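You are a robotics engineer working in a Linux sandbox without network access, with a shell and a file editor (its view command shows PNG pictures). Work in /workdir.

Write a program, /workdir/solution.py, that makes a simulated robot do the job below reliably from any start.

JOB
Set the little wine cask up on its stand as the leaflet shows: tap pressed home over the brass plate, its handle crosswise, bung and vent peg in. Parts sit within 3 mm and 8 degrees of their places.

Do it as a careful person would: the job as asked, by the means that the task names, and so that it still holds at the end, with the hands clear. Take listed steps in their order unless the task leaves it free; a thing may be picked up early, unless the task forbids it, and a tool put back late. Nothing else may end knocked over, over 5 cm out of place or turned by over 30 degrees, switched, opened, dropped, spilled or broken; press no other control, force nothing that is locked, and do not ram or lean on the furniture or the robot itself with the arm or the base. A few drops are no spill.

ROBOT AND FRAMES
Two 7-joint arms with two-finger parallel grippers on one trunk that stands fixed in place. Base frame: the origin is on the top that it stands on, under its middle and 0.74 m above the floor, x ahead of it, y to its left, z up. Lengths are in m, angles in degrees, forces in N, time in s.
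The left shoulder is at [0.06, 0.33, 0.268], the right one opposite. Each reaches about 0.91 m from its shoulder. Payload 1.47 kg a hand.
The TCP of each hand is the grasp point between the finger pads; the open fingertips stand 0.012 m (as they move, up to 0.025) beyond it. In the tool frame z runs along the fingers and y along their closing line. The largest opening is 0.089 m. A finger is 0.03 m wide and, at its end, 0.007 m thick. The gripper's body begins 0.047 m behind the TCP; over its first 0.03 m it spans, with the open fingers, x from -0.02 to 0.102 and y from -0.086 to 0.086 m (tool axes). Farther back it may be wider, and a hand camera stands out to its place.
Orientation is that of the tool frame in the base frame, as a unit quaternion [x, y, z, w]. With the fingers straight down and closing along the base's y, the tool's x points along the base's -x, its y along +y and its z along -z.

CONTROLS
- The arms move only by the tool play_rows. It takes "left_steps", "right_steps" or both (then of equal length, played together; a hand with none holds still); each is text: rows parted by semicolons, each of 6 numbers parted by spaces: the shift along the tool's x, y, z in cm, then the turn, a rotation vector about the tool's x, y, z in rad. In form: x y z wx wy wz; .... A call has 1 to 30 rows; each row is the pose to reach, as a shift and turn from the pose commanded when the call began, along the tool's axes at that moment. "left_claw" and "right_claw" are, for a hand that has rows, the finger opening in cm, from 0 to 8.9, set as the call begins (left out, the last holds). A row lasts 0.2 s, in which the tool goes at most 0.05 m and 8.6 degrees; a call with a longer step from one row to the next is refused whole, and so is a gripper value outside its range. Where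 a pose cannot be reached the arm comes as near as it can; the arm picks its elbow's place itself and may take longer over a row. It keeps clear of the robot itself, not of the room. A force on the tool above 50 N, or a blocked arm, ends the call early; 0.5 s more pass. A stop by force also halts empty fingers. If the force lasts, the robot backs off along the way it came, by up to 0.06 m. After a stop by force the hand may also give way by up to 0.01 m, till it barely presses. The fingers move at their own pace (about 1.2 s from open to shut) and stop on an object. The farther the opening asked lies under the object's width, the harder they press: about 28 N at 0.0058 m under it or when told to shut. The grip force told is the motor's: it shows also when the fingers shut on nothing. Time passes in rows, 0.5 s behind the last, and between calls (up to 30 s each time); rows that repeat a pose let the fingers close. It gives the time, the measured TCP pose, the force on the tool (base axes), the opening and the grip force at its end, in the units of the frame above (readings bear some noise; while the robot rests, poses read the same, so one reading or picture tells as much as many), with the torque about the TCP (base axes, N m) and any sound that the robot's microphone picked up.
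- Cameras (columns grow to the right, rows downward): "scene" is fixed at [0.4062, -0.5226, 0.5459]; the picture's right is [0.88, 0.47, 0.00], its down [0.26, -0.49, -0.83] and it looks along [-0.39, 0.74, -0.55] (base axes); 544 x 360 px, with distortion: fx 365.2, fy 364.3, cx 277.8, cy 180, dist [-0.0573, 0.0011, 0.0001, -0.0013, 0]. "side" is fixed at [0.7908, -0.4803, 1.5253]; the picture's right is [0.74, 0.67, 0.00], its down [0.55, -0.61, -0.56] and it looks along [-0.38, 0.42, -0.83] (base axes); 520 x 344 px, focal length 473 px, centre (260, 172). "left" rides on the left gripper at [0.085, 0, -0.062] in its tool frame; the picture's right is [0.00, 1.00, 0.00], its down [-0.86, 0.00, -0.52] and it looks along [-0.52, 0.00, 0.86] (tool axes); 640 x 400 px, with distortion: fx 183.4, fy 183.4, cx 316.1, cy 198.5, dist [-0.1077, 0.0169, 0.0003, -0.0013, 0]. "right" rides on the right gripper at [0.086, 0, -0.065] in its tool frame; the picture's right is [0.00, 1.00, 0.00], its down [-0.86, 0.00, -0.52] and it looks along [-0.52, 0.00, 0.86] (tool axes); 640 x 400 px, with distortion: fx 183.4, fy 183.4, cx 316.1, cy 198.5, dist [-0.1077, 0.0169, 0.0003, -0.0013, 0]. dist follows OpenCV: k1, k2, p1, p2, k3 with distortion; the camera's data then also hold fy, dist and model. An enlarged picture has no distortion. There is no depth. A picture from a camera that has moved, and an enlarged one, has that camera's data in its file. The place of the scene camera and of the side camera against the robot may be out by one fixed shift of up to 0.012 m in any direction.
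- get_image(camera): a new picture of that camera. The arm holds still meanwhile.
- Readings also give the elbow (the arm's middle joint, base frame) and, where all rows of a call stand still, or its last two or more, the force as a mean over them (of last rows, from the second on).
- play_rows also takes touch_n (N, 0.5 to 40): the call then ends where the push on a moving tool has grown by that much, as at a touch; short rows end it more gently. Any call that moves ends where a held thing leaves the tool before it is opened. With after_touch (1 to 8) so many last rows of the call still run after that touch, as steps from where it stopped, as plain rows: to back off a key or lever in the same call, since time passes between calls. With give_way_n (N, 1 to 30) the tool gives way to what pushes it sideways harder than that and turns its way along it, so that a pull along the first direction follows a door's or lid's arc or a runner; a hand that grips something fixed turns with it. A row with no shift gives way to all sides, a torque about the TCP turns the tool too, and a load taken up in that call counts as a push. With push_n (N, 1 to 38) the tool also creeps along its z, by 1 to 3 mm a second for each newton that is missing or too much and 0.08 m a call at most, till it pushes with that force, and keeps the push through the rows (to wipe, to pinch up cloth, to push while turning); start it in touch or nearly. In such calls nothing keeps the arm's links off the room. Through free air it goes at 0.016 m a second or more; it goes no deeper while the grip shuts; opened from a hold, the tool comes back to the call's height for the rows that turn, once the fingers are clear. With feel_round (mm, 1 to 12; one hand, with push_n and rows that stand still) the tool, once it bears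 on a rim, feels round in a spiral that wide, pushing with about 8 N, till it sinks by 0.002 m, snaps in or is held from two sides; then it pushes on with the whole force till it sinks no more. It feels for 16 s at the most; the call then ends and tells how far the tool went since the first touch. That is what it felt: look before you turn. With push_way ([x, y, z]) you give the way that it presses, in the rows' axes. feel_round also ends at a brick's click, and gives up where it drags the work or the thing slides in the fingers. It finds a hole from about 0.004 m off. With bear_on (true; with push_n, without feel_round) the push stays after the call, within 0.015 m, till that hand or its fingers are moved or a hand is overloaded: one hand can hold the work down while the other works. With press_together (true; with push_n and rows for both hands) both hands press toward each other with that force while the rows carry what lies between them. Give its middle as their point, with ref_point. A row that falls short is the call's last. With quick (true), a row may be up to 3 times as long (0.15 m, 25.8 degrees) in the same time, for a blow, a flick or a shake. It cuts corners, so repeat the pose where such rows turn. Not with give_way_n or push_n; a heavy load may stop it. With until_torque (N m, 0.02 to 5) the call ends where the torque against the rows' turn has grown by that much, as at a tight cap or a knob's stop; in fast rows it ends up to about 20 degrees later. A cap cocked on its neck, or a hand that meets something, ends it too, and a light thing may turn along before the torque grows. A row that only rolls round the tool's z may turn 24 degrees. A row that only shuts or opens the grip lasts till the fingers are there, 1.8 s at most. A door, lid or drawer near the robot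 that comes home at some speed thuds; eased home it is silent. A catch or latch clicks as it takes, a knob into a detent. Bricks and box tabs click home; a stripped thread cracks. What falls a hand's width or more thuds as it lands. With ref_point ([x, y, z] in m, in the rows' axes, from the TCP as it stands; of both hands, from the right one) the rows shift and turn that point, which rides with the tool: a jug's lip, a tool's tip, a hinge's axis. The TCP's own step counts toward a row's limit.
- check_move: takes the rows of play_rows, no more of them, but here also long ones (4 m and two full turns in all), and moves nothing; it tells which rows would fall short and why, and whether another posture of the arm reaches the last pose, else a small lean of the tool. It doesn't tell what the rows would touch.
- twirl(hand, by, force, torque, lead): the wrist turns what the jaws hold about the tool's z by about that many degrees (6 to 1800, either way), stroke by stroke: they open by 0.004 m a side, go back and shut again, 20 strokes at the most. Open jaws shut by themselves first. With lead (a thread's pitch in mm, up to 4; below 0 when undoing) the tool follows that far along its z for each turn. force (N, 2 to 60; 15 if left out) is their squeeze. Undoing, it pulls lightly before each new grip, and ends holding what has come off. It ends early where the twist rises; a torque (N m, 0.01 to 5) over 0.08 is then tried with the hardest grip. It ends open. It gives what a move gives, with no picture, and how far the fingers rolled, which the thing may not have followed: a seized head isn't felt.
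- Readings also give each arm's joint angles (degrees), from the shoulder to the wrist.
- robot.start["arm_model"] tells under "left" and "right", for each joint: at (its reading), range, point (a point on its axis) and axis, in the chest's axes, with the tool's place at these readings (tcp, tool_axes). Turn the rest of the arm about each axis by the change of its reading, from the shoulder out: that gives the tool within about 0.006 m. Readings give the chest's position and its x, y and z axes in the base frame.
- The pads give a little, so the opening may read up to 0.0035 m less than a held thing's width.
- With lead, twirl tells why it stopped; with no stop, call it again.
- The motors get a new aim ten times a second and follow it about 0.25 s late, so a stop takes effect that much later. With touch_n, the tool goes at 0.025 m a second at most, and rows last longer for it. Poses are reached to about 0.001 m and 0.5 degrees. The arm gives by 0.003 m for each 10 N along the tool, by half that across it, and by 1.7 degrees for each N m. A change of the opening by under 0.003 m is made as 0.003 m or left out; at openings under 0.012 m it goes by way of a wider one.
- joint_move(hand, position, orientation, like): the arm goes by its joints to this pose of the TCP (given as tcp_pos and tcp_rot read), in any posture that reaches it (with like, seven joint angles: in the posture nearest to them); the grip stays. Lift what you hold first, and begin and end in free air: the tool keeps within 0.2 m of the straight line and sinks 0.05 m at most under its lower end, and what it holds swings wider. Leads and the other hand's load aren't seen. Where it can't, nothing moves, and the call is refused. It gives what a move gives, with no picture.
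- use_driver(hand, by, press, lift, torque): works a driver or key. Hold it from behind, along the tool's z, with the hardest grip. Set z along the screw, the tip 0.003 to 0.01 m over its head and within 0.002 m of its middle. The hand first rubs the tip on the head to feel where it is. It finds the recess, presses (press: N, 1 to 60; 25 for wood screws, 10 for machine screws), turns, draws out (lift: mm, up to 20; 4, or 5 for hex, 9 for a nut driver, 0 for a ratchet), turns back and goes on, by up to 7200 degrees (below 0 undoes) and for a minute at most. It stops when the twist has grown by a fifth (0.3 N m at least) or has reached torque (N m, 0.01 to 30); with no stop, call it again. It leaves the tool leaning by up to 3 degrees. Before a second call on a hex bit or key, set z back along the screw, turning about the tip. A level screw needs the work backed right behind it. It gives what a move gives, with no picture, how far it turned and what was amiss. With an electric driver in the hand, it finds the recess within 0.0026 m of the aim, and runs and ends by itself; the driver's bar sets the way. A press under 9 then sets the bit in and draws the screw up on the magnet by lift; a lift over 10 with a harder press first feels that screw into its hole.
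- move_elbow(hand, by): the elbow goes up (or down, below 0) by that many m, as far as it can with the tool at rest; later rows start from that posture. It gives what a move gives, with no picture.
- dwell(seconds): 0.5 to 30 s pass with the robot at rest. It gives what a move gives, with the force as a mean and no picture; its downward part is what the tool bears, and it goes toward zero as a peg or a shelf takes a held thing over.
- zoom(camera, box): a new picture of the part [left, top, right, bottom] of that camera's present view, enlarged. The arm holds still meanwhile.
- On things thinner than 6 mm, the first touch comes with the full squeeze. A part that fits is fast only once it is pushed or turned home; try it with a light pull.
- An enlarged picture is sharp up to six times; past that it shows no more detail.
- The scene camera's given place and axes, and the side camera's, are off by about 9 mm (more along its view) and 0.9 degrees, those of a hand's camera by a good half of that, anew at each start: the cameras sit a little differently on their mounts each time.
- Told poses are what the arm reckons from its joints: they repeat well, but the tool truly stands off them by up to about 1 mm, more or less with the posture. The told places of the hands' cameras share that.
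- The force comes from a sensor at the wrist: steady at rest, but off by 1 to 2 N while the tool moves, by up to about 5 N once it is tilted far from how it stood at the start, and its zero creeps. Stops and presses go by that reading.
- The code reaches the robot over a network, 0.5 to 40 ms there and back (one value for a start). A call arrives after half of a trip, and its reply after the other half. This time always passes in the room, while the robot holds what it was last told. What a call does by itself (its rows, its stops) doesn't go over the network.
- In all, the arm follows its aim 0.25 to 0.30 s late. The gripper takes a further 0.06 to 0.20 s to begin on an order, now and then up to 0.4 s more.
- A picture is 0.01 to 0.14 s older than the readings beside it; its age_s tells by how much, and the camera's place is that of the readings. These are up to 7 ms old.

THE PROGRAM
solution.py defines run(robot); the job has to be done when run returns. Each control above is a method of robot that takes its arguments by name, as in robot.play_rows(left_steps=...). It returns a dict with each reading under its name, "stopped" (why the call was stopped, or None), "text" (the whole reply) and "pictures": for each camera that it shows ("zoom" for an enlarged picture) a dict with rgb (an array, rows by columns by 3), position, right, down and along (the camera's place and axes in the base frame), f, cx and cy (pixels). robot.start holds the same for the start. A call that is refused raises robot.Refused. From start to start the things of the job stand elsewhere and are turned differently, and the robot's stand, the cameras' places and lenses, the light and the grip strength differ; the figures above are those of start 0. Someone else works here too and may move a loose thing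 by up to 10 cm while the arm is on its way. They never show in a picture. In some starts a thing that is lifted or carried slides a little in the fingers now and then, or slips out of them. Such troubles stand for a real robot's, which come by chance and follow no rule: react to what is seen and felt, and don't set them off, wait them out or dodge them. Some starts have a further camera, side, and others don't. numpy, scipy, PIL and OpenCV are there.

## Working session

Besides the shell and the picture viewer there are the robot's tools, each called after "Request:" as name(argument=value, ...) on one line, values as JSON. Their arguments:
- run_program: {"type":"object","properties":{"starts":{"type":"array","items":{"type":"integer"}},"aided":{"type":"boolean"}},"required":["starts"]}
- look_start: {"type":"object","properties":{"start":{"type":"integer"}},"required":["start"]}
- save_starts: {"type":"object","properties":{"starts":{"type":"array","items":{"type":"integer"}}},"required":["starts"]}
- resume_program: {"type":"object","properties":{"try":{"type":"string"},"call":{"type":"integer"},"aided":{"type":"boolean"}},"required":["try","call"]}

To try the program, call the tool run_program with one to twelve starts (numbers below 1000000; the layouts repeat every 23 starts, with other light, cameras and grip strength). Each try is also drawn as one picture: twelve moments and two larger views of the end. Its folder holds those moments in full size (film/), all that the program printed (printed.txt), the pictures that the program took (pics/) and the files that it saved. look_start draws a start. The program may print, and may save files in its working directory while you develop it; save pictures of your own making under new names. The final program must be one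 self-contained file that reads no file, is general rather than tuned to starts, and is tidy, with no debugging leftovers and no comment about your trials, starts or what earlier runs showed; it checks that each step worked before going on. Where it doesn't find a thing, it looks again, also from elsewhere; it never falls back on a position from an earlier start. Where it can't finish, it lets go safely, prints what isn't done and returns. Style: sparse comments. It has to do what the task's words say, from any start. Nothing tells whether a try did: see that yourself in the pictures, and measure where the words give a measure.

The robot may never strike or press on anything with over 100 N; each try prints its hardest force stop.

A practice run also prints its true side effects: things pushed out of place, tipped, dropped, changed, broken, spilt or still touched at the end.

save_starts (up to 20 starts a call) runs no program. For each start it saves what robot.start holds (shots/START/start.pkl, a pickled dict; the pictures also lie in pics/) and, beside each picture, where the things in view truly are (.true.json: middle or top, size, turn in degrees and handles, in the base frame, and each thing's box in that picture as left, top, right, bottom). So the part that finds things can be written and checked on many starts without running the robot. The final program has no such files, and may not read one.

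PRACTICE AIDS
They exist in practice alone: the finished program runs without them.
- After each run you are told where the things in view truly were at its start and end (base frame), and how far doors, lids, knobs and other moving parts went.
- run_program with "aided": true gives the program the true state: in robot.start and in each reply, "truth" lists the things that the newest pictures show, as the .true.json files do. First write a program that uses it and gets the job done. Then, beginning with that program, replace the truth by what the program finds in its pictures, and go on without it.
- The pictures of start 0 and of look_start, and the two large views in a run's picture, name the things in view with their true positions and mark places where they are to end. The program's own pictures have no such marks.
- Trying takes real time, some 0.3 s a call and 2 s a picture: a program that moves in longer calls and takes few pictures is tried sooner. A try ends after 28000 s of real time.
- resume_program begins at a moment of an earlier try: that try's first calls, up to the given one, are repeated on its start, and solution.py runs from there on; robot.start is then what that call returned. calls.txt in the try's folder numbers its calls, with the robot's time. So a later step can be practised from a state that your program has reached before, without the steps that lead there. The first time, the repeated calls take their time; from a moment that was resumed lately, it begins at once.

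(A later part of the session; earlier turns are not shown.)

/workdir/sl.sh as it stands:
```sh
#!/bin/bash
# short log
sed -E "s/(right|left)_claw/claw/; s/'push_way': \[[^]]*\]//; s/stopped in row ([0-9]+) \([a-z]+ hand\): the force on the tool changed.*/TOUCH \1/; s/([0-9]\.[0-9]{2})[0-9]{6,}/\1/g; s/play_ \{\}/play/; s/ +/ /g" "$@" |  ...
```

```bash
cd /workdir; awk '/>> set_handle/{f=1} f' runs/031_start102/log.txt | head -150 | ./sl.sh | cut -c1-175
```

```text
>> set_handle #229
>> feed handle #229
 #230 t=333.5 l joint {} (289.6 412.3 236.6 | yaw 82.10 tilt 176.83) F [-0.1 -0.3 0. ] M [0.04 0. 0. ] op 30.1/0N [ 47. -30. -48. 133. 158. -67. -87.]
 #231 t=335.0 l joint {} (278.6 223.9 223.9 | yaw 75.46 tilt 179.89) F [ 0.1 -0.3 0. ] M [0.03 0.02 0. ] op 30.1/0N [ 84. -22. -44. 133. 163. -64. -55.]
 #232 t=336.1 l play (278.8 225.0 175.2 | yaw 75.62 tilt 179.89) F [ 0.2 -0.5 0.2] M [0.07 0.04 0. ] op 30.1/0N 
 see v233 cask head (254.7 141.1 104.1 | yaw 75.39 tilt 0.49) m 0.81 moved [-0.44 1.91 0.48 | -0.00 -0.48 -0.14] fit110
 see v234 tap (279.6 234.7 84.8 | yaw 74.98 tilt 0.63) m 0.92 moved [0.54 -0.15 -0.08 | -0.14 0.47 0.02] fit111
>> take handle #234
 #235 t=337.7 l play_ {'claw': 4.19} (278.7 224.9 175.5 | yaw 75.62 tilt 179.89) F [ 0.1 -0.6 0.3] M [0.08 0.03 0. ] op 41.9/0N 
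 #236 t=338.9 l play (278.7 224.8 224.4 | yaw 75.62 tilt 179.66) F [ 0.2 -0.5 0.1] M [0.07 0.04 0. ] op 41.9/0N 
 #237 t=340.6 l joint {} (224.5 422.1 224.4 | yaw 89.35 tilt 179.84) F [ 0.4 -0.6 -0.2] M [ 0.07 0.09 -0.01] op 41.9/0N [ 36. -39. -39. 144. 155. -70. -78.]
 #238 t=342.3 l play (224.8 421.8 114.9 | yaw 89.35 tilt 179.74) F [ 0. -0.3 0. ] M [0.03 0.01 0. ] op 41.9/0N 
 see v239 handle (224.7 420.5 17.9 | yaw 89.27 tilt 0.06) m 0.92 moved [-0.61 0.40 -0.25 | -0.01 0.04 -0.05] fit112
 #240 t=343.4 l play (224.9 421.3 80.0 | yaw 89.35 tilt 179.89) F [ 0.1 -0.3 -0.3] M [0.04 0.01 0. ] op 41.9/0N 
 #241 t=345.7 l play_ {'touch_n': 5} (224.9 421.5 45.4 | yaw 89.35 tilt 179.84) F [ 0.1 -0.6 0. ] M [0.07 0.01 0. ] op 41.9/0N 
 #242 t=347.2 l play_ {'claw': 0} (224.8 421.5 45.4 | yaw 89.35 tilt 179.84) F [-0.1 -0.4 0.1] M [0.05 0. 0. ] op 30.1/28N 
 #243 t=349.5 l play_ {'touch_n': 15} (224.8 421.0 70.0 | yaw 89.35 tilt 179.84) F [ 0.3 0. -0.5] M [-0.01 0.06 0. ] op 30.1/28N 
 #244 t=351.9 l play (224.6 420.8 243.7 | yaw 89.35 tilt 179.84) F [ 0.4 -0.4 -0.2] M [0.05 0.07 0. ] op 30.1/28N 
 #245 t=353.5 l joint {} (281.2 235.8 242.6 | yaw 74.89 tilt 179.38) F [ 0.1 -0.1 -0.1] M [0. 0.01 0. ] op 30.1/28N [ 82. -24. -44. 131. 163. -68. -58.]
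 #246 t=355.2 l play (280.4 236.3 160.4 | yaw 75.05 tilt 179.23) F [ 0.1 -0.5 -0.1] M [ 0.07 0.02 -0.01] op 30.1/28N 
 see v247 held handle (278.9 234.1 131.0 | yaw 74.99 tilt 1.31) m 0.74 moved [-1.34 0.52 -1.94 | -0.26 -1.47 -0.04] fit113
 #248 t=356.7 l play (281.5 237.6 146.4 | yaw 75.05 tilt 178.47) F [ 0.2 0. -0.5] M [-0.01 0.02 0.01] op 30.1/28N 
 see v249 held handle (279.7 234.8 116.9 | yaw 75.01 tilt 0.45) m 0.77 moved [-0.21 0.18 -0.14 | -0.14 -0.21 0.02] fit117
 #250 t=357.9 l play (281.8 237.7 144.6 | yaw 75.07 tilt 177.66) F [-0.2 -0.1 -0.1] M [ 0. -0.02 0. ] op 30.1/28N 
 #251 t=359.1 l play (281.8 237.8 142.2 | yaw 75.07 tilt 177.66) F [-0.1 -0.3 -0.1] M [ 0.02 -0.02 -0.01] op 30.1/28N 
 #252 t=360.2 l play (281.9 238.5 140.4 | yaw 75.07 tilt 177.66) F [ 0. -0.3 -0.2] M [ 0.03 0.01 -0.01] op 30.1/28N 
 #253 t=361.4 l play (282.0 238.2 138.5 | yaw 75.07 tilt 177.66) F [ 0.4 -1.5 0.7] M [ 0.03 0.06 -0.01] op 30.1/28N 
 #254 t=362.5 l play (281.9 238.1 136.8 | yaw 75.07 tilt 177.66) F [ 0.2 -1.3 1.4] M [0.01 0.03 0. ] op 30.1/28N 
 #255 t=363.6 l play (281.9 237.7 137.9 | yaw 75.06 tilt 177.64) F [-0.4 -1.3 0.2] M [-0.07 0.05 0. ] op 30.1/28N 
 see v256 held handle (279.7 234.4 108.4 | yaw 75.12 tilt 0.61) m 0.82 moved [-0.12 0.06 -0.07 | 0.05 -0.23 0.11] fit118
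 #257 t=365.1 l play (282.3 239.0 148.3 | yaw 74.97 tilt 177.66) F [ 0.3 -0.2 -0.4] M [0.02 0.05 0.01] op 30.1/28N 
 #258 t=366.8 l play (281.7 238.9 245.9 | yaw 74.97 tilt 177.66) F [ 0.3 -0.4 -0.4] M [ 0.04 0.05 -0.01] op 30.1/27N 
 #259 t=367.6 l joint {} (282.9 237.9 245.5 | yaw 75.07 tilt 177.66) F [ 0.2 -0.3 -0.3] M [ 0.03 0.04 -0.01] op 30.1/28N [ 83. -25. -47. 130. 163. -68. -59.]
 #260 t=369.1 l play (282.5 238.2 162.1 | yaw 75.07 tilt 177.66) F [ 0.3 -0.4 -0.3] M [ 0.05 0.05 -0.01] op 30.1/28N 
 see v261 held handle (280.5 235.2 133.2 | yaw 75.07 tilt 0.66) m 0.82 moved [0.27 -0.17 0.60 | -0.10 0.23 -0.05] fit119
 #262 t=370.8 l play (282.1 238.0 145.5 | yaw 75.07 tilt 177.66) F [ 0.2 -0.2 -0.4] M [0.01 0.03 0. ] op 30.1/28N 
 see v263 held handle (280.1 234.7 115.8 | yaw 75.09 tilt 0.58) m 0.81 moved [-0.24 -0.04 -0.79 | -0.10 0.00 0.02] fit123
 #264 t=372.1 l play (282.2 237.9 144.5 | yaw 75.07 tilt 177.66) F [ 0.3 -0.3 -0.7] M [ 0.02 0.05 -0.01] op 30.1/28N 
 #265 t=373.2 l play (282.1 238.2 143.0 | yaw 75.07 tilt 177.66) F [ 0.2 -0.1 -0.3] M [ 0.01 0.04 -0.01] op 30.1/28N 
 #266 t=374.4 l play (281.9 238.2 140.6 | yaw 74.97 tilt 177.66) F [ 0.3 -0.3 -0.5] M [ 0.04 0.05 -0.01] op 30.1/28N 
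 #267 t=375.5 l play (282.1 238.3 138.8 | yaw 74.97 tilt 177.66) F [ 0.2 -0.3 -0.6] M [ 0. 0.03 -0.01] op 30.1/28N 
 #268 t=376.7 l play (282.0 238.0 136.9 | yaw 74.97 tilt 177.66) F [ 0.1 -1.3 0.9] M [-0.01 0. -0.01] op 30.1/28N 
 #269 t=377.8 l play (281.9 238.9 138.3 | yaw 75.07 tilt 177.53) F [-0.2 -1.6 0.9] M [-0.01 0.01 -0.01] op 30.1/28N 
 see v270 held handle (279.5 235.4 108.5 | yaw 75.19 tilt 0.44) m 0.76 moved [-0.22 0.30 -0.15 | -0.02 -0.46 0.10] fit124
 #271 t=379.4 l play (281.7 238.0 148.0 | yaw 74.66 tilt 177.47) F [ 0. -0.4 -0.7] M [ 0.04 0.02 -0.01] op 30.1/28N 
 #272 t=381.0 l play (282.2 237.3 245.2 | yaw 74.82 tilt 177.45) F [ 0.4 -0.1 -0.5] M [ 0.01 0.07 -0.02] op 30.1/28N 
 #273 t=381.9 l joint {} (277.2 225.7 245.0 | yaw 75.30 tilt 179.77) F [ 0. -0.4 -0.2] M [ 0.05 0.01 -0.01] op 30.1/28N [ 84. -24. -44. 131. 163. -68. -55.]
 #274 t=383.2 l play (277.6 226.1 176.5 | yaw 75.46 tilt 179.84) F [ 0.2 -0.8 -0.5] M [0.1 0.04 0. ] op 30.1/28N 
 see v275 cask head (254.9 141.7 103.9 | yaw 75.48 tilt 0.45) m 0.90 moved [0.57 -0.05 -0.17 | -0.00 0.04 0.09] fit125
 see v276 tap (279.4 234.9 84.6 | yaw 75.15 tilt 0.64) m 0.95 moved [-0.37 0.15 0.04 | -0.01 0.04 0.08] fit126
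 #277 t=384.8 l play (277.4 225.2 245.8 | yaw 75.46 tilt 179.89) F [ 0.2 -0.4 -0.3] M [ 0.03 0.03 -0.01] op 30.1/28N 
 #278 t=385.6 l joint {} (282.6 239.3 245.6 | yaw 74.91 tilt 177.19) F [ 0.2 -0.2 -0.2] M [ 0.03 0.02 -0.01] op 30.1/28N [ 84. -26. -47. 130. 163. -69. -59.]
 #279 t=387.1 l play (282.6 238.5 162.4 | yaw 74.98 tilt 177.30) F [ 0.3 -0.1 -0.5] M [0. 0.06 0. ] op 30.1/28N 
 see v280 held handle (280.7 235.4 133.1 | yaw 75.12 tilt 1.05) m 0.80 moved [0.57 -0.47 0.58 | 0.14 0.57 0.02] fit127
 #281 t=388.8 l play (281.9 237.8 145.8 | yaw 75.06 tilt 178.02) F [ 0.4 -0.4 -0.6] M [0.04 0.07 0. ] op 30.1/28N 
 see v282 held handle (279.7 234.6 116.1 | yaw 75.20 tilt 0.40) m 0.79 moved [-0.52 0.41 -0.45 | -0.16 -0.33 -0.01] fit131
 #283 t=390.1 l play (282.1 238.7 144.7 | yaw 74.98 tilt 177.32) F [ 0. -0.5 -0.4] M [ 0.07 0. -0.01] op 30.1/27N 
 #284 t=391.2 l play (282.0 238.8 142.5 | yaw 74.98 tilt 177.32) F [ 0.1 -0.5 -0.3] M [ 0.07 0.03 -0.01] op 30.1/28N 
 #285 t=392.3 l play (282.0 238.9 140.0 | yaw 74.98 tilt 177.32) F [ 0.1 -0.6 -0.3] M [ 0.08 0.02 -0.01] op 30.1/28N 
 #286 t=393.5 l play (282.2 238.6 138.3 | yaw 74.98 tilt 177.19) F [-0.1 -1. 0.8] M [-0.02 0.01 0. ] op 30.1/28N 
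 #287 t=394.6 l play (282.4 238.9 139.2 | yaw 75.07 tilt 177.32) F [ 0.1 -0.1 0. ] M [ 0. 0.03 -0.01] op 30.1/28N 
 see v288 held handle (279.8 235.2 109.7 | yaw 75.19 tilt 0.62) m 0.78 moved [-0.24 0.12 0.19 | -0.09 -0.10 -0.01] fit132
 #289 t=395.8 l play (281.8 239.1 148.2 | yaw 74.98 tilt 177.32) F [-0.1 -0.6 -0.2] M [ 0.08 -0.01 0. ] op 30.1/28N 
 #290 t=397.5 l play (282.6 239.6 245.1 | yaw 74.98 tilt 177.32) F [ 0.3 -0.3 -0.5] M [ 0.02 0.05 -0.01] op 30.1/28N 
 #291 t=398.4 l joint {} (283.1 239.5 244.8 | yaw 75.07 tilt 177.32) F [ 0.8 -0.4 -0.4] M [ 0.05 0.12 -0.01] op 30.1/28N [ 84. -26. -47. 130. 163. -68. -59.]
 #292 t=399.9 l play (283.1 238.7 162.3 | yaw 74.98 tilt 177.32) F [ 0.2 -0.4 0. ] M [ 0.05 0.04 -0.01] op 30.1/28N 
 see v293 held handle (280.8 235.4 132.4 | yaw 75.05 tilt 0.73) m 0.81 moved [0.46 -0.19 -0.41 | -0.02 0.22 -0.05] fit133
 #294 t=401.5 l play (282.0 239.0 147.2 | yaw 74.98 tilt 177.32) F [ 0.3 -0.5 -0.3] M [ 0.05 0.06 -0.01] op 30.1/28N 
 see v295 held handle (279.9 236.3 114.0 | yaw 75.05 tilt 1.47) m 0.82 moved [0.63 -0.05 -3.25 | -0.01 0.88 -0.00] fit137
 #296 t=402.8 l play (281.8 237.5 147.6 | yaw 75.06 tilt 178.38) F [ 0.3 -0.1 -0.3] M [ 0.01 0.07 -0.01] op 30.1/28N 
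 #297 t=403.9 l play (281.8 237.6 145.4 | yaw 75.06 tilt 178.38) F [ 0.1 -0.1 -0.4] M [0. 0.02 0. ] op 30.1/28N 
 #298 t=405.1 l play (281.6 237.4 144.4 | yaw 75.06 tilt 178.38) F [ 0.3 -0.4 -0.3] M [ 0.04 0.06 -0.01] op 30.1/27N 
 #299 t=406.2 l play (282.0 237.0 142.4 | yaw 75.06 tilt 178.27) F [-0.1 -1.5 0.9] M [-0.02 0.05 0. ] op 30.1/28N 
 #300 t=407.3 l play (281.8 237.0 140.6 | yaw 75.06 tilt 178.38) F [ 0.4 -1.5 1.1] M [ 0.02 0.1 -0.01] op 30.1/28N 
 #301 t=408.5 l play (281.8 237.0 140.7 | yaw 75.06 tilt 178.38) F [ 0.1 -1.4 1.2] M [ 0.03 0.07 -0.01] op 30.1/28N 
 see v302 held handle (279.9 234.8 107.3 | yaw 75.17 tilt 0.45) m 0.81 moved [-0.19 -0.01 -0.16 | -0.05 0.08 0.04] fit138
 #303 t=409.9 l play (281.8 237.2 152.2 | yaw 75.06 tilt 178.49) F [ 0.4 -0.3 -0.5] M [ 0.03 0.07 -0.01] op 30.1/28N 
!! feed the handle did not enter its hole
!! set_handle the handle did not enter its hole
== after set_handle #303 saddle [0.46 -0.65 -0.57 | -0.32 0.08 0.01] saddle [-0.01 -1.19 -0.28 | -0.26 0.19 -0.03] rail [0.07 -0.64 -1.03 | -0.86 0.50 0.17] cask [-0.33 1.22 0
>> set_handle #303
>> feed handle #303
 #304 t=411.4 l play (281.9 237.4 248.7 | yaw 75.06 tilt 178.38) F [ 0.1 -0.6 -0.4] M [ 0.06 0.04 -0.01] op 30.1/28N 
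 #305 t=412.2 l joint {} (281.9 237.3 248.6 | yaw 75.06 tilt 178.38) F [ 0.1 -0.4 -0.7] M [ 0.05 0.03 -0.02] op 30.1/28N [ 84. -25. -46. 130. 163. -69. -58.]
 #306 t=413.9 l play (282.2 237.5 165.9 | yaw 75.06 tilt 178.47) F [ 0.5 -0.2 -0.9] M [0. 0.06 0. ] op 30.1/28N 
 see v307 held handle (280.2 234.8 131.7 | yaw 75.13 tilt 0.89) m 0.83 moved [-0.61 -0.04 -0.77 | 0.02 -0.83 -0.03] fit139
 #308 t=415.4 l play (282.0 238.3 149.9 | yaw 75.07 tilt 177.35) F [ 0.4 -0.3 -0.5] M [ 0.04 0.08 -0.01] op 30.1/28N 
 see v309 held handle (279.6 235.0 116.0 | yaw 75.08 tilt 0.66) m 0.79 moved [0.10 0.03 0.22 | -0.02 -0.40 -0.06] fit143
 #310 t=416.7 l play (282.1 238.6 149.0 | yaw 75.07 tilt 177.46) F [ 0.2 -0.5 -0.5] M [ 0.06 0.05 -0.02] op 30.1/28N 
 #311 t=417.8 l play (282.0 238.6 146.9 | yaw 75.07 tilt 177.46) F [ 0.3 -0.7 -0.4] M [ 0.09 0.05 -0.01] op 30.1/28N 
 #312 t=418.9 l play (281.8 238.6 144.9 | yaw 75.07 tilt 177.46) F [-0.1 -0.3 -0.7] M [ 0.02 0. -0.01] op 30.1/28N 
 #313 t=420.1 l play (282.0 238.4 142.9 | yaw 75.07 tilt 177.46) F [ 0.2 -1. 0.2] M [-0.01 0.04 -0.01] op 30.1/28N 
 #314 t=421.2 l play (282.0 238.3 141.1 | yaw 75.07 tilt 177.34) F [ 0.3 -1.2 1.1] M [-0.01 0.05 0. ] op 30.1/28N 
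 #315 t=422.3 l play (281.9 238.5 141.4 | yaw 75.07 tilt 177.34) F [ 0. -1.7 0.4] M [-0.03 0.07 -0.01] op 30.1/28N 
 see v316 held handle (279.3 234.8 107.6 | yaw 75.11 tilt 0.69) m 0.80 moved [-0.42 0.12 0.09 | -0.02 0.27 0.03] fit144
 #317 t=423.8 l play (282.4 238.9 152.4 | yaw 75.07 tilt 177.46) F [-0.2 -0.5 -0.3] M [ 0.05 -0.01 -0.01] op 30.1/28N 
 #318 t=425.5 l play (282.6 239.3 249.5 | yaw 75.07 tilt 177.46) F [-0.1 -0.5 -0.6] M [ 0.05 0. -0.01] op 30.1/28N 
 #319 t=426.3 l joint {} (282.5 239.3 249.2 | yaw 75.07 tilt 177.46) F [ 0. -0.4 -0.7] M [ 0.04 0.02 -0.01] op 30.1/28N [ 85. -26. -48. 130. 162. -70. -58.]
 #320 t=427.8 l play (283.0 239.0 166.7 | yaw 75.07 tilt 177.46) F [ 0.8 -0.3 0.1] M [ 0.02 0.13 -0.01] op 30.1/28N 
 see v321 held handle (280.5 235.4 132.3 | yaw 75.12 tilt 0.63) m 0.83 moved [0.12 -0.01 -0.59 | 0.11 -0.11 0.01] fit145
 #322 t=429.4 l play (282.4 238.9 151.3 | yaw 75.07 tilt 177.58) F [ 0.5 -0.3 -0.1] M [ 0.04 0.09 -0.01] op 30.1/28N 
 see v323 held handle (280.3 235.7 117.3 | yaw 75.07 tilt 0.71) m 0.80 moved [0.31 -0.25 0.39 | 0.03 0.26 -0.04] fit149
 #324 t=430.7 l play (282.0 238.8 148.8 | yaw 75.07 tilt 177.46) F [ 0.1 -0.6 -0.4] M [ 0.08 0.03 -0.01] op 30.1/28N 
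 #325 t=431.8 l play (281.8 239.0 146.6 | yaw 75.07 tilt 177.46) F [ 0.3 -0.6 -0.5] M [ 0.09 0.05 -0.01] op 30.1/28N 
 #326 t=432.9 l play (281.8 238.9 144.5 | yaw 75.07 tilt 177.46) F [ 0.2 -0.4 -0.2] M [ 0.06 0.04 -0.01] op 30.1/28N 
 #327 t=434.1 l play (282.1 238.7 142.7 | yaw 75.07 tilt 177.34) F [ 0.4 -1.8 0.7] M [ 0.03 0.04 -0.01] op 30.1/28N 
 #328 t=435.2 l play (282.1 238.4 141.2 | yaw 75.07 tilt 177.46) F [ 0.2 -1.3 0.8] M [ 0.03 0.04 -0.01] op 30.1/28N 
 #329 t=436.3 l play (282.0 238.2 142.2 | yaw 75.07 tilt 177.34) F [-0.2 -2.1 0.2] M [ 0.01 0.06 -0.01] op 30.1/28N 
 see v330 held handle (279.4 234.4 108.0 | yaw 75.03 tilt 0.86) m 0.78 moved [-0.49 0.29 -0.25 | -0.13 0.08 -0.04] fit150
 #331 t=437.8 l play (282.0 239.0 153.4 | yaw 75.07 tilt 177.71) F [ 0.1 -0.1 -0.4] M [-0.01 0.02 -0.01] op 30.1/28N 
 #332 t=439.5 l play (282.1 239.5 249.1 | yaw 75.07 tilt 177.71) F [ 0.2 -0.6 -0.5] M [ 0.07 0.04 -0.02] op 30.1/29N 
 #333 t=440.3 l joint {} (276.9 225.7 249.1 | yaw 75.46 tilt 179.84) F [ 0.3 -0.2 -0.2] M [ 0.02 0.06 -0.01] op 30.1/28N [ 85. -25. -43. 130. 162. -69. -54.]
 #334 t=441.7 l play (277.2 225.8 176.3 | yaw 75.46 tilt 179.89) F [ 0.2 -0.3 -0.2] M [0.03 0.04 0. ] op 30.1/28N 
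 see v335 cask head (254.8 141.9 103.9 | yaw 75.26 tilt 0.78) m 0.88 moved [0.19 0.09 0.02 | 0.00 -0.34 -0.22] fit151
 see v336 tap (279.4 235.2 85.0 | yaw 75.18 tilt 0.63) m 0.93 moved [-0.01 0.38 -0.14 | -0.01 0.36 0.24] fit152
 #337 t=443.2 l play (277.1 225.6 250.5 | yaw 75.46 tilt 180.00) F [ 0.2 -0.5 -0.5] M [ 0.05 0.04 -0.01] op 30.1/28N 
 #338 t=444.0 l joint {} (282.1 238.9 250.1 | yaw 75.39 tilt 177.70) F [ 0.3 -0.5 -0.5] M [ 0.06 0.06 -0.01] op 30.1/28N [ 83. -25. -46. 130. 164. -70. -59.]
 #339 t=445.6 l play (282.8 239.3 167.0 | yaw 75.39 tilt 177.70) F [ 0.1 -0.6 0.3] M [ 0.07 0.02 -0.01] op 30.1/28N 
 see v340 held handle (280.5 236.1 133.1 | yaw 75.31 tilt 0.75) m 0.82 moved [0.29 -0.18 0.37 | 0.04 -0.11 -0.03] fit153
 #341 t=447.4 l play (281.9 239.0 151.1 | yaw 75.23 tilt 177.47) F [ 0.1 -0.5 -0.3] M [ 0.05 0.03 -0.01] op 30.1/28N 
 see v342 held handle (279.5 235.4 116.9 | yaw 75.17 tilt 0.77) m 0.79 moved [-0.16 0.04 -0.34 | 0.01 0.07 0.01] fit157
 #343 t=448.6 l play (282.0 238.9 150.0 | yaw 75.39 tilt 177.45) F [ 0.2 -0.4 -0.1] M [ 0.04 0.05 -0.01] op 30.1/28N 
 #344 t=449.8 l play (282.0 238.9 147.1 | yaw 75.40 tilt 177.35) F [ 0.2 0. -0.5] M [-0.02 0.04 -0.01] op 30.1/28N 
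 #345 t=450.9 l play (282.0 239.1 144.9 | yaw 75.39 tilt 177.45) F [ 0. -0.3 -0.2] M [ 0.04 0.01 -0.01] op 30.1/28N 
 #346 t=452.0 l play (282.0 239.2 143.9 | yaw 75.39 tilt 177.45) F [ 0.3 -0.1 -0.2] M [ 0. 0.04 -0.01] op 30.1/28N 
 #347 t=453.1 l play (282.3 239.2 142.2 | yaw 75.39 tilt 177.34) F [ 0.5 -1.3 1.2] M [-0.03 0.02 -0.01] op 30.1/28N 
 #348 t=454.3 l play (282.3 239.2 142.1 | yaw 75.39 tilt 177.34) F [ 0.1 -1.6 1. ] M [ 0. 0. -0.01] op 30.1/28N 
 see v349 held handle (279.7 235.3 107.9 | yaw 75.29 tilt 0.88) m 0.79 moved [-0.20 0.07 -0.02 | -0.07 0.09 -0.03] fit158
 #350 t=455.7 l play (282.4 239.7 153.6 | yaw 75.39 tilt 177.70) F [ 0. -0.5 -0.4] M [0.06 0.01 0. ] op 30.1/28N 
 #351 t=457.4 l play (281.9 239.8 249.9 | yaw 75.39 tilt 177.70) F [ 0.3 -0.3 -0.5] M [ 0.03 0.07 -0.01] op 30.1/28N 
 #352 t=458.2 l joint {} (283.0 239.5 249.3 | yaw 75.39 tilt 177.70) F [ 0. -0.5 -0.5] M [ 0.07 0.02 -0.01] op 30.1/27N [ 83. -25. -46. 130. 164. -69. -60.]
 #353 t=459.7 l play (282.4 239.4 166.8 | yaw 75.39 tilt 177.70) F [ 0.2 -0.7 -0.1] M [ 0.09 0.04 -0.01] op 30.1/28N 
 see v354 held handle (280.1 235.7 132.2 | yaw 75.24 tilt 1.10) m 0.82 moved [-0.15 -0.35 -0.35 | 0.15 -0.67 -0.04] fit159
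 #355 t=461.3 l play (281.7 239.9 152.0 | yaw 75.40 tilt 177.08) F [ 0.2 -0.3 -0.4] M [0.03 0.05 0. ] op 30.1/28N 
 see v356 held handle (279.4 235.8 117.2 | yaw 75.21 tilt 0.76) m 0.82 moved [0.16 0.06 -0.22 | -0.03 0.11 -0.05] fit163
 #357 t=462.6 l play (282.0 239.8 150.2 | yaw 75.40 tilt 177.05) F [ 0.4 -0.4 -0.3] M [ 0.05 0.06 -0.01] op 30.1/28N 
 #358 t=463.7 l play (282.0 239.8 148.0 | yaw 75.40 tilt 177.05) F [ 0.3 -0.1 -0.2] M [0. 0.05 0. ] op 30.1/28N 
 #359 t=464.9 l play (281.9 239.6 145.9 | yaw 75.40 tilt 177.05) F [-0.4 -0.4 -0.3] M [ 0.05 -0.04 0. ] op 30.1/28N 
 #360 t=466.0 l play (281.8 239.6 143.8 | yaw 75.40 tilt 177.05) F [ 0.4 -0.5 0. ] M [ 0.06 0.07 -0.01] op 30.1/28N 
 #361 t=467.1 l play (282.1 239.7 142.4 | yaw 75.39 tilt 177.16) F [0.8 0.1 2. ] M [ 0.06 0.02 -0.01] op 30.1/28N 
 #362 t=468.3 l play (282.2 239.7 143.5 | yaw 75.40 tilt 176.97) F [ 0. -0.3 -0.2] M [ 0.03 0.04 -0.01] op 30.1/28N 
 see v363 held handle (279.6 235.4 108.7 | yaw 75.23 tilt 0.68) m 0.74 moved [-0.22 0.19 -0.05 | -0.05 -0.29 0.02] fit164
 #364 t=469.7 l play (282.5 239.9 153.9 | yaw 75.40 tilt 177.05) F [ 0.3 0.1 -0.6] M [-0.02 0.05 0. ] op 30.1/28N 
!! feed the handle did not enter its hole
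!! set_handle the handle did not enter its hole
== after set_handle #364 saddle [0.46 -0.65 -0.57 | -0.32 0.08 0.01] saddle [-0.01 -1.19 -0.28 | -0.26 0.19 -0.03] rail [0.07 -0.64 -1.03 | -0.86 0.50 0.17] cask [-0.14 1.30 0
>> put_back #364
 #365 t=471.4 l play (282.4 240.1 250.4 | yaw 75.40 tilt 177.05) F [ 0.3 -0.3 -0.5] M [ 0.03 0.06 -0.01] op 30.1/28N 
 #366 t=473.8 l joint {} (226.2 424.8 250.2 | yaw 89.53 tilt 177.54) F [ 0.2 -0.4 -0.5] M [0.05 0.04 0. ] op 30.1/27N [ 37. -40. -41. 139. 157. -75. -80.]
 #367 t=475.9 l play (226.7 424.7 92.4 | yaw 89.53 tilt 177.54) F [ 0.2 -0.4 -0.2] M [ 0.05 0.04 -0.01] op 30.1/28N 
```

```bash
cd /workdir; grep -n "" runs/031_start106/log.txt | awk -F: '/#42[0-9] t=/{f=1} f' | cut -d: -f2- | head -40 | ./sl.sh | cut -c1-185; echo ...; awk '/#512 t=|#513 t=/{f=1} f' runs/031_start106/log.txt | head -110 | ./sl.sh | cut -c1-185
```

```text
 #421 t=678.5 l play (175.2 525.1 81.2 | yaw 90.97 tilt 179.68) F [-0.2 -0.3 -0.7] M [ 0.06 -0.02 0. ] op 24.8/0N 
 #422 t=680.6 l play_ {'touch_n': 5} (176.0 525.1 46.2 | yaw 90.81 tilt 179.84) F [ 0.1 -0.4 -0.5] M [0.08 0.03 0. ] op 24.8/0N 
 #423 t=682.0 l play_ {'claw': 0} (175.8 525.1 46.2 | yaw 90.89 tilt 179.68) F [-1. -0.2 -0.6] M [0.08 0.03 0. ] op 12.8/28N 
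 #424 t=684.4 l play_ {'touch_n': 15} (176.6 525.7 71.0 | yaw 90.89 tilt 179.84) F [-0.1 -0.4 -0.8] M [ 0.07 0. -0.01] op 12.8/28N 
 #425 t=686.8 l play (175.7 525.6 242.0 | yaw 90.81 tilt 179.74) F [ 0. -0.2 -0.8] M [0.03 0.01 0. ] op 12.8/28N 
 #426 t=688.9 l joint {} (264.5 283.1 241.5 | yaw 84.57 tilt 179.74) F [ 0.1 -0.4 -0.5] M [0.08 0.03 0. ] op 12.8/28N [ 70. -32. -38. 137. 160. -69. -52.]
 #427 t=690.7 l joint {} (162.2 83.9 242.3 | yaw 78.07 tilt 178.82) F [-0.2 -0.4 -0.6] M [ 0.07 -0.01 0. ] op 12.8/27N [125. -18. -47. 127. 166. -66. -17.]
 #428 t=691.5 l play (162.6 84.3 231.5 | yaw 78.07 tilt 178.87) F [-0.3 -0.5 -0.6] M [ 0.08 -0.03 0. ] op 12.8/28N 
 see v429 held vent peg (163.4 87.7 187.4 | yaw 78.07 tilt 2.73) m 0.49 moved [4.14 -0.31 -16.20 | -0.51 -3.86 -0.00] fit248
 #430 t=692.7 l play (162.0 83.0 231.7 | yaw 78.00 tilt 175.20) F [-0.2 -0.5 -0.7] M [0.07 0. 0. ] op 12.8/28N 
 MISS v431 held vent peg (162.6 84.8 181.8 | yaw 77.98 tilt 2.93) m 0.40 moved [1.29 -0.30 -5.63 | -0.34 1.95 -0.00] fit256
!! feed the vent peg has shifted in the fingers
!! set_plug the vent peg has shifted in the fingers
== after set_plug vent peg #431
>> set_plug vent peg #431
>> feed vent peg #431
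 #432 t=693.9 l play (162.2 83.2 258.4 | yaw 78.09 tilt 175.28) F [-0.2 -0.7 -0.6] M [ 0.11 -0.03 0. ] op 12.8/28N 
 #433 t=694.7 l joint {} (162.1 83.2 258.2 | yaw 78.09 tilt 175.12) F [-0.2 -0.5 -0.7] M [ 0.08 -0.02 -0.01] op 12.8/28N [121. -21. -43. 126. 167. -66. -18.]
 #434 t=695.5 l play (163.2 83.4 247.7 | yaw 78.09 tilt 175.28) F [ 0.3 -0.5 -0.8] M [0.07 0.04 0. ] op 12.8/28N 
 MISS v435 held vent peg (162.5 82.8 208.4 | yaw 78.05 tilt 1.73) m 0.45 moved [-1.52 0.23 4.92 | 0.01 0.86 0.00] fit258
!! feed the vent peg has shifted in the fingers
!! set_plug the vent peg has shifted in the fingers
== after set_plug vent peg #435
>> put_back #435
 #436 t=696.8 l play (162.8 83.4 258.0 | yaw 78.09 tilt 175.28) F [-0.1 -0.3 -0.6] M [ 0.06 -0.01 -0.01] op 12.8/28N 
 #437 t=698.7 l joint {} (264.5 281.4 258.2 | yaw 84.65 tilt 177.23) F [-0.2 -0.7 -0.5] M [ 0.12 -0.02 0. ] op 12.8/28N [ 72. -34. -40. 135. 161. -72. -52.]
 #438 t=700.8 l joint {} (175.7 524.2 258.0 | yaw 90.91 tilt 176.21) F [-0.4 -0.4 -0.5] M [ 0.07 -0.05 0. ] op 12.8/28N [ 18. -36. -52. 131. 155. -77. -110.]
 #439 t=702.9 l play (176.5 524.1 102.9 | yaw 90.91 tilt 176.31) F [-0.2 -0.6 -0.6] M [ 0.1 -0.03 0. ] op 12.8/28N 
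 #440 t=706.5 l play_ {'touch_n': 4} (176.6 524.2 60.7 | yaw 90.83 tilt 176.31) F [ 0. -0.7 -0.7] M [0.1 0.02 0. ] op 12.8/28N 
 #441 t=707.9 l play_ {'claw': 2.5} (176.6 524.2 60.7 | yaw 90.91 tilt 176.31) F [ 0. -0.6 -0.7] M [0.09 0. 0. ] op 25.2/0N 
 #442 t=709.0 l play (176.5 527.4 110.7 | yaw 90.91 tilt 176.40) F [-0.2 -0.5 -0.8] M [ 0.07 -0.01 0. ] op 25.2/0N 
>> set_up vent peg #442
>> find vent peg #442
 #443 t=710.6 l play_ {'claw': 6.0} (176.4 527.3 110.6 | yaw 90.91 tilt 176.31) F [-0.2 -0.4 -0.7] M [ 0.07 -0.02 0. ] op 60.4/0N 
 #444 t=712.4 l play (176.3 527.5 220.0 | yaw 90.91 tilt 176.40) F [-0.2 -0.5 -0.6] M [ 0.08 -0.03 -0.01] op 60.4/0N 
 #445 t=718.3 l joint {} (146.1 525.6 220.3 | yaw 0.11 tilt 179.89) F [-0.2 -0.2 -0.3] M [ 0.05 -0.01 -0.01] op 60.4/0N [ 2. -35. -45. 140. 154. -68. 152.]
 #446 t=719.7 l play (146.3 525.7 150.2 | yaw 0.00 tilt 179.89) F [-0.4 -0.3 -0.2] M [ 0.05 -0.05 -0.01] op 60.4/0N 
 #448 t=721.1 l play (146.6 526.1 220.4 | yaw 0.11 tilt 179.89) F [-0.3 0. -0.7] M [ 0.03 -0.02 0. ] op 60.4/0N 
 #449 t=726.8 l joint {} (176.2 496.1 220.3 | yaw 90.00 tilt 180.00) F [-0.3 -0.3 -0.6] M [ 0.05 -0.03 0. ] op 60.4/0N [ 15. -39. -44. 142. 152. -70. -102.]
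 #450 t=728.2 l play (176.6 496.1 149.6 | yaw 90.16 tilt 179.84) F [-0.3 -0.6 -0.5] M [ 0.1 -0.03 0. ] op 60.4/0N 
...
 #513 t=855.0 l play (205.2 540.1 220.2 | yaw 0.23 tilt 179.74) F [-0.3 -0.5 -0.6] M [ 0.08 -0.03 -0.01] op 60.4/0N 
 #514 t=860.8 l joint {} (235.2 509.4 219.8 | yaw 90.00 tilt 180.00) F [-0.6 -0.5 -0.4] M [ 0.08 -0.09 -0.01] op 60.4/0N [ 28. -28. -55. 133. 155. -66. -103.]
 #515 t=862.3 l play (234.7 509.6 132.1 | yaw 90.08 tilt 179.84) F [-0.4 -0.6 -0.6] M [ 0.09 -0.06 -0.01] op 60.4/0N 
 #517 t=864.0 l play (235.1 509.6 220.0 | yaw 90.08 tilt 180.00) F [-0.1 -0.3 -0.5] M [ 0.05 -0.03 -0.02] op 60.4/0N 
 #518 t=867.9 l joint {} (235.2 569.7 220.2 | yaw -89.84 tilt 179.89) F [-0.3 -0.6 -0.5] M [ 0.1 -0.04 -0.01] op 60.4/0N [ 33. -19. -73. 123. 160. -64. 60.]
 #519 t=869.5 l play (235.4 569.3 132.0 | yaw -90.00 tilt 179.74) F [-0.3 -0.7 -0.4] M [ 0.1 -0.04 -0.01] op 60.4/0N 
 tumbled vent peg views [512, 516, 520] spot [235.31 539.49 -0.19] r 18 -> (234.6 538.9 6.8 | yaw 89.24 tilt 88.46) x-axis [ 0.01 1. -0.01] m 0.77 3.7s
>> pick_up vent peg #520
 plan left part (234.6 538.9 6.8 | yaw -0.74 tilt 88.46) tool (252.8 538.6 27.2 | yaw -0.74 tilt 176.54) w 13 station (162.5 83.6 176.0 | yaw -101.88 tilt 0.97) tool (166.7 103.3 194.4 
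 #521 t=879.7 l play_ {'claw': 2.07} (235.5 569.4 132.3 | yaw -90.00 tilt 179.74) F [-0.2 -0.7 -0.5] M [ 0.11 -0.03 -0.01] op 20.4/0N 
 #522 t=881.2 l play (235.6 569.2 224.3 | yaw -90.00 tilt 179.84) F [-0.1 -0.5 -0.6] M [ 0.07 -0.02 -0.01] op 20.4/0N 
 #523 t=882.5 l joint {} (252.8 453.8 223.9 | yaw -92.74 tilt 157.98) F [ 0.5 -0.4 -0.8] M [ 0.03 0.04 -0.02] op 20.4/0N [ 37. -44. -62. 134. 163. -66. 77.]
 #524 t=883.6 l joint {} (269.8 338.8 224.0 | yaw -99.98 tilt 137.94) F [ 0.2 -0.5 -0.8] M [-0.02 0. 0. ] op 20.4/0N [ 52. -62. -63. 143. 166. -60. 93.]
 #525 t=884.8 l joint {} (232.5 210.8 224.0 | yaw -110.74 tilt 116.32) F [ 0.7 -0.9 -0.7] M [-0.04 0.05 -0.09] op 20.4/0N [ 67. -80. -69. 156. 167. -48. 105.]
 #526 t=886.0 l joint {} (166.5 103.0 224.1 | yaw -101.17 tilt 93.80) F [ 0.7 -0.8 -0.3] M [-0.04 0.03 -0.15] op 20.4/0N [ 88. -95. -92. 163. 162. -33. 104.]
 #527 t=886.7 l play (166.3 103.2 223.0 | yaw -100.96 tilt 93.91) F [ 0.8 -0.9 -0.5] M [-0.07 0.03 -0.15] op 20.4/0N 
 see v528 bung (160.4 84.0 156.4 | yaw 78.12 tilt 0.93) m 0.89 moved [0.16 2.09 -0.13 | 0.07 -0.06 -0.00] fit339
 #529 t=888.1 l joint {} (227.5 203.2 222.9 | yaw -61.71 tilt 116.43) F [ 0.5 -1. -0.6] M [ 0. 0.03 -0.06] op 20.4/0N [ 70. -80. -69. 156. 167. -47. 128.]
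 #530 t=889.3 l joint {} (269.3 317.3 224.0 | yaw -42.23 tilt 138.88) F [ 0.2 -0.7 -0.3] M [ 0.04 0.01 -0.01] op 20.4/0N [ 56. -60. -62. 144. 167. -59. 142.]
 #531 t=890.4 l joint {} (260.4 428.7 223.8 | yaw -22.42 tilt 159.51) F [-0.1 -0.5 -0.6] M [ 0.05 -0.03 0.01] op 20.4/0N [ 41. -41. -60. 135. 164. -66. 150.]
 #532 t=891.7 l joint {} (253.5 539.0 224.7 | yaw -0.69 tilt 176.56) F [ 0. -0.6 -0.6] M [ 0.08 0. -0.01] op 20.4/0N [ 37. -16. -70. 123. 161. -67. 156.]
 #533 t=893.9 l play (252.9 538.1 66.7 | yaw -0.81 tilt 176.45) F [-0.5 -0.3 -0.7] M [ 0.04 -0.06 -0.01] op 20.4/0N 
 see v534 vent peg (235.2 538.2 6.3 | yaw -0.72 tilt 88.35) m 0.86 moved [0.57 -0.67 0.56 | -0.50 -0.11 0.00] fit340
 #535 t=894.9 l play (252.6 538.1 46.6 | yaw -0.23 tilt 176.45) F [-0.4 -0.5 -0.6] M [ 0.07 -0.06 -0.01] op 20.4/0N 
 #536 t=896.5 l play_ {'touch_n': 5} (253.4 537.8 26.5 | yaw -0.23 tilt 176.56) F [-0.3 -0.4 -0.6] M [ 0.07 -0.05 -0.01] op 20.4/0N 
 #537 t=898.0 l play_ {'claw': 0} (253.4 537.8 26.5 | yaw -0.23 tilt 176.56) F [-0.5 -0.4 -0.6] M [ 0.06 -0.06 -0.02] op 12.8/28N 
 #538 t=900.4 l play_ {'touch_n': 15} (253.2 538.2 51.6 | yaw -0.23 tilt 176.56) F [-0.2 -0.3 -0.8] M [ 0.05 -0.02 -0.02] op 12.8/28N 
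>> set_down #538
 #539 t=902.8 l play (252.7 538.2 226.1 | yaw -0.23 tilt 176.56) F [-0.4 -0.4 -0.6] M [ 0.07 -0.04 -0.02] op 12.8/28N 
 #540 t=904.2 l joint {} (260.2 427.3 225.5 | yaw -21.82 tilt 160.21) F [ 0. -0.6 -0.3] M [ 0.07 -0.01 0.01] op 12.8/27N [ 38. -41. -57. 136. 164. -65. 150.]
 #541 t=905.3 l joint {} (269.1 317.0 226.2 | yaw -41.33 tilt 139.48) F [ 0.2 -0.3 -0.7] M [-0.02 0. -0.02] op 12.8/28N [ 53. -60. -58. 145. 167. -58. 143.]
 #542 t=906.5 l joint {} (227.3 202.1 225.7 | yaw -61.79 tilt 117.12) F [ 0.7 -0.8 -0.8] M [-0.04 0.05 -0.1 ] op 12.8/28N [ 68. -80. -66. 157. 167. -46. 130.]
 #543 t=907.8 l joint {} (163.8 103.0 225.4 | yaw -96.69 tilt 94.40) F [ 0.8 -0.9 -0.8] M [-0.11 0.04 -0.16] op 12.8/28N [ 87. -96. -91. 163. 161. -33. 107.]
 #544 t=908.5 l play (164.7 103.4 224.2 | yaw -100.76 tilt 94.03) F [ 0.7 -0.9 -0.5] M [-0.06 0.03 -0.14] op 12.8/28N 
 see v545 held vent peg (160.0 83.6 207.1 | yaw -101.71 tilt 0.56) m 0.77 moved [0.29 -0.53 1.29 | 0.48 0.68 -0.00] fit341
 #546 t=910.2 l play_ {'touch_n': 4} (165.3 103.9 208.6 | yaw -88.18 tilt 93.26) F [ 0.8 -0.9 -0.8] M [-0.11 0.04 -0.16] op 12.8/28N 
 see v547 held vent peg (160.3 83.9 192.1 | yaw -102.01 tilt 1.91) m 0.77 moved [0.07 0.04 0.29 | -0.76 -0.42 0.00] fit348
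 #548 t=911.4 l play (165.1 103.7 203.8 | yaw -101.80 tilt 93.98) F [ 0.6 -1. -0.9] M [-0.11 0.04 -0.13] op 12.8/28N 
 #549 t=912.6 l play (165.2 103.7 201.7 | yaw -101.73 tilt 93.97) F [ 0.9 -1. -0.5] M [-0.06 0.03 -0.17] op 12.8/28N 
 #550 t=913.7 l play (165.0 103.6 200.0 | yaw -101.73 tilt 93.97) F [ 0.9 -1.1 -0.8] M [-0.1 0.04 -0.16] op 12.8/27N 
 #551 t=914.9 l play (165.1 103.7 198.4 | yaw -101.73 tilt 93.97) F [ 0.7 -1. -0.5] M [-0.06 0.03 -0.13] op 12.8/28N 
 #552 t=916.1 l play (165.0 103.6 197.3 | yaw -101.73 tilt 93.97) F [ 0.8 -1.1 -0.5] M [-0.06 0.03 -0.15] op 12.8/28N 
 #553 t=917.2 l play (165.1 103.8 195.9 | yaw -101.73 tilt 93.97) F [ 1. -1.4 -0.6] M [-0.07 0.01 -0.12] op 12.8/28N 
 #554 t=918.4 l play (164.9 103.5 194.2 | yaw -101.73 tilt 93.97) F [ 1. -1.2 -0.3] M [-0.05 0.01 -0.14] op 12.8/28N 
 #555 t=919.5 l play (164.9 103.4 193.3 | yaw -101.73 tilt 93.97) F [ 0.7 -1.1 0.3] M [-0.03 0.02 -0.13] op 12.8/28N 
 #556 t=920.7 l play_ {'claw': 2.07} (165.0 103.9 193.3 | yaw -101.80 tilt 93.98) F [ 0.5 -0.9 0.5] M [-0.06 0.03 -0.16] op 21.2/0N 
 #557 t=922.7 l play (164.7 103.9 243.1 | yaw -101.58 tilt 94.09) F [ 0.8 -0.7 -0.7] M [-0.09 0.04 -0.15] op 21.2/0N 
>> find vent peg #557
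 #558 t=924.2 l joint {} (236.9 216.9 245.0 | yaw -163.03 tilt 110.39) F [ 0.5 -0.9 -0.6] M [-0.03 0.07 -0.12] op 21.2/0N [101. -86. -78. 134. 167. -70. 88.]
 #559 t=926.3 l joint {} (268.1 356.6 246.4 | yaw 177.49 tilt 135.86) F [ 0.3 -0.6 -0.7] M [-0.01 0.03 -0.03] op 21.2/0N [ 69. -79. -61. 136. 155. -76. 24.]
 #560 t=928.5 l joint {} (283.4 478.0 248.5 | yaw 136.15 tilt 154.23) F [ 0.2 -0.4 -0.4] M [ 0.03 0.02 -0.02] op 21.2/0N [ 60. -48. -76. 118. 159. -79. -51.]
 #561 t=930.4 l joint {} (299.9 600.1 249.6 | yaw 90.00 tilt 179.74) F [-0.2 -0.5 -0.4] M [ 0.08 -0.03 -0.01] op 21.2/0N [ 66. -31. -90. 107. 148. -75. -105.]
 #562 t=931.3 r play_ {'claw': 6.0} (330.4 -150.2 250.5 | yaw -0.11 tilt 180.00) F [0.4 0.1 0. ] M [0. 0.06 0. ] op 59.6/0N 
 #563 t=935.8 r joint {} (181.0 105.0 300.4 | yaw -134.97 tilt 179.74) F [0.6 0. 0. ] M [0.02 0.09 0. ] op 59.6/0N [ 41. -6. 32. 111. 3. 74. -153.]
 #565 t=941.0 r joint {} (130.1 83.3 380.2 | yaw 0.23 tilt 179.66) F [ 0.8 -0.1 -0.4] M [0.02 0.13 0.01] op 59.6/0N [ 39. -14. 36. 103. 8. 88. 73.]
 #567 t=943.7 r joint {} (159.8 53.5 379.8 | yaw 90.00 tilt 180.00) F [ 0.3 0.1 -0.3] M [-0.01 0.06 0.01] op 59.6/0N [ 41. -18. 28. 108. 8. 88. -22.]
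 tumbled vent peg views [564, 566, 568] spot [160.23 83.57 167.49] r 36 -> (162.2 83.4 167.6 | yaw 78.12 tilt 0.66) x-axis [ 0.21 0.98 -0.01] m 0.96 4.3s
 #569 t=951.6 r joint {} (183.3 105.1 285.1 | yaw -134.87 tilt 179.89) F [ 0.5 0.3 -0.2] M [-0.04 0.08 0.01] op 59.6/0N [ 38. -6. 34. 113. 4. 72. -154.]
 #571 t=956.8 r joint {} (132.1 83.2 364.9 | yaw 0.11 tilt 179.74) F [ 0.1 0.2 -0.6] M [-0.02 0.02 0.01] op 59.6/0N [ 42. -14. 33. 106. 7. 85. 73.]
 #573 t=959.6 r joint {} (162.3 53.3 364.6 | yaw 90.16 tilt 179.74) F [ 0.4 0.1 -0.4] M [-0.01 0.06 -0.01] op 59.6/0N [ 43. -18. 27. 110. 8. 85. -22.]
 tumbled vent peg views [570, 572, 574] spot [162.21 83.39 152.54] r 18 -> (162.1 83.3 166.8 | yaw 78.12 tilt 0.30) x-axis [ 0.21 0.98 -0. ] m 0.98 3.3s
>> set_plug vent peg #574
 #575 t=964.7 l joint {} (269.1 344.5 239.0 | yaw 83.05 tilt 176.13) F [-0.2 -0.6 -0.3] M [ 0.1 -0.02 0. ] op 21.2/0N [ 54. -36. -38. 140. 158. -68. -67.]
 EXC #575 left joint_move (269.1 344.5 239.0 | yaw 83.05 tilt 176.13) the left arm refused: it found no way there; nothing moved | None snap
!! set_plug the left arm refused: it found no way there; nothing moved
== after set_plug vent peg #575 vent peg [-0.51 -1.74 -1.54 | -0.13 -0.62 0.00]
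>> set_plug vent peg #575
 EXC #575 left joint_move (269.1 344.5 239.0 | yaw 83.05 tilt 176.13) the left arm refused: it found no way there; nothing moved | None snap
!! set_plug the left arm refused: it found no way there; nothing moved
== after set_plug vent peg #575 vent peg [-0.51 -1.74 -1.54 | -0.13 -0.62 0.00]
>> set_plug vent peg #575
 EXC #575 left joint_move (269.1 344.5 239.0 | yaw 83.05 tilt 176.13) the left arm refused: it found no way there; nothing moved | None snap
!! set_plug the left arm refused: it found no way there; nothing moved
== after set_plug vent peg #575 vent peg [-0.51 -1.74 -1.54 | -0.13 -0.62 0.00]
>> set_plug vent peg #575
 EXC #575 left joint_move (269.1 344.5 239.0 | yaw 83.05 tilt 176.13) the left arm refused: it found no way there; nothing moved | None snap
!! set_plug the left arm refused: it found no way there; nothing moved
== after set_plug vent peg #575 vent peg [-0.51 -1.74 -1.54 | -0.13 -0.62 0.00]
>> set_plug vent peg #575
 EXC #575 left joint_move (269.1 344.5 239.0 | yaw 83.05 tilt 176.13) the left arm refused: it found no way there; nothing moved | None snap
!! set_plug the left arm refused: it found no way there; nothing moved
== after set_plug vent peg #575 vent peg [-0.51 -1.74 -1.54 | -0.13 -0.62 0.00]
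>> put_back #575
 #576 t=966.5 l joint {} (284.1 472.7 244.4 | yaw 85.60 tilt 174.78) F [-0.1 -0.4 -0.5] M [ 0.06 -0.01 0. ] op 21.2/0N [ 45. -29. -60. 126. 159. -70. -99.]
 #577 t=967.9 l joint {} (299.7 600.1 250.0 | yaw 90.16 tilt 179.68) F [-0.2 -0.4 -0.5] M [ 0.06 -0.03 -0.01] op 21.2/0N [ 67. -30. -92. 106. 150. -75. -107.]
>> put_back #577
 #578 t=969.8 r joint {} (330.5 -150.5 249.7 | yaw -0.34 tilt 179.68) F [ 0.8 0. -0.7] M [0.01 0.11 0. ] op 59.6/0N [ 17. -30. 14. 141. 8. 69. 26.]
```

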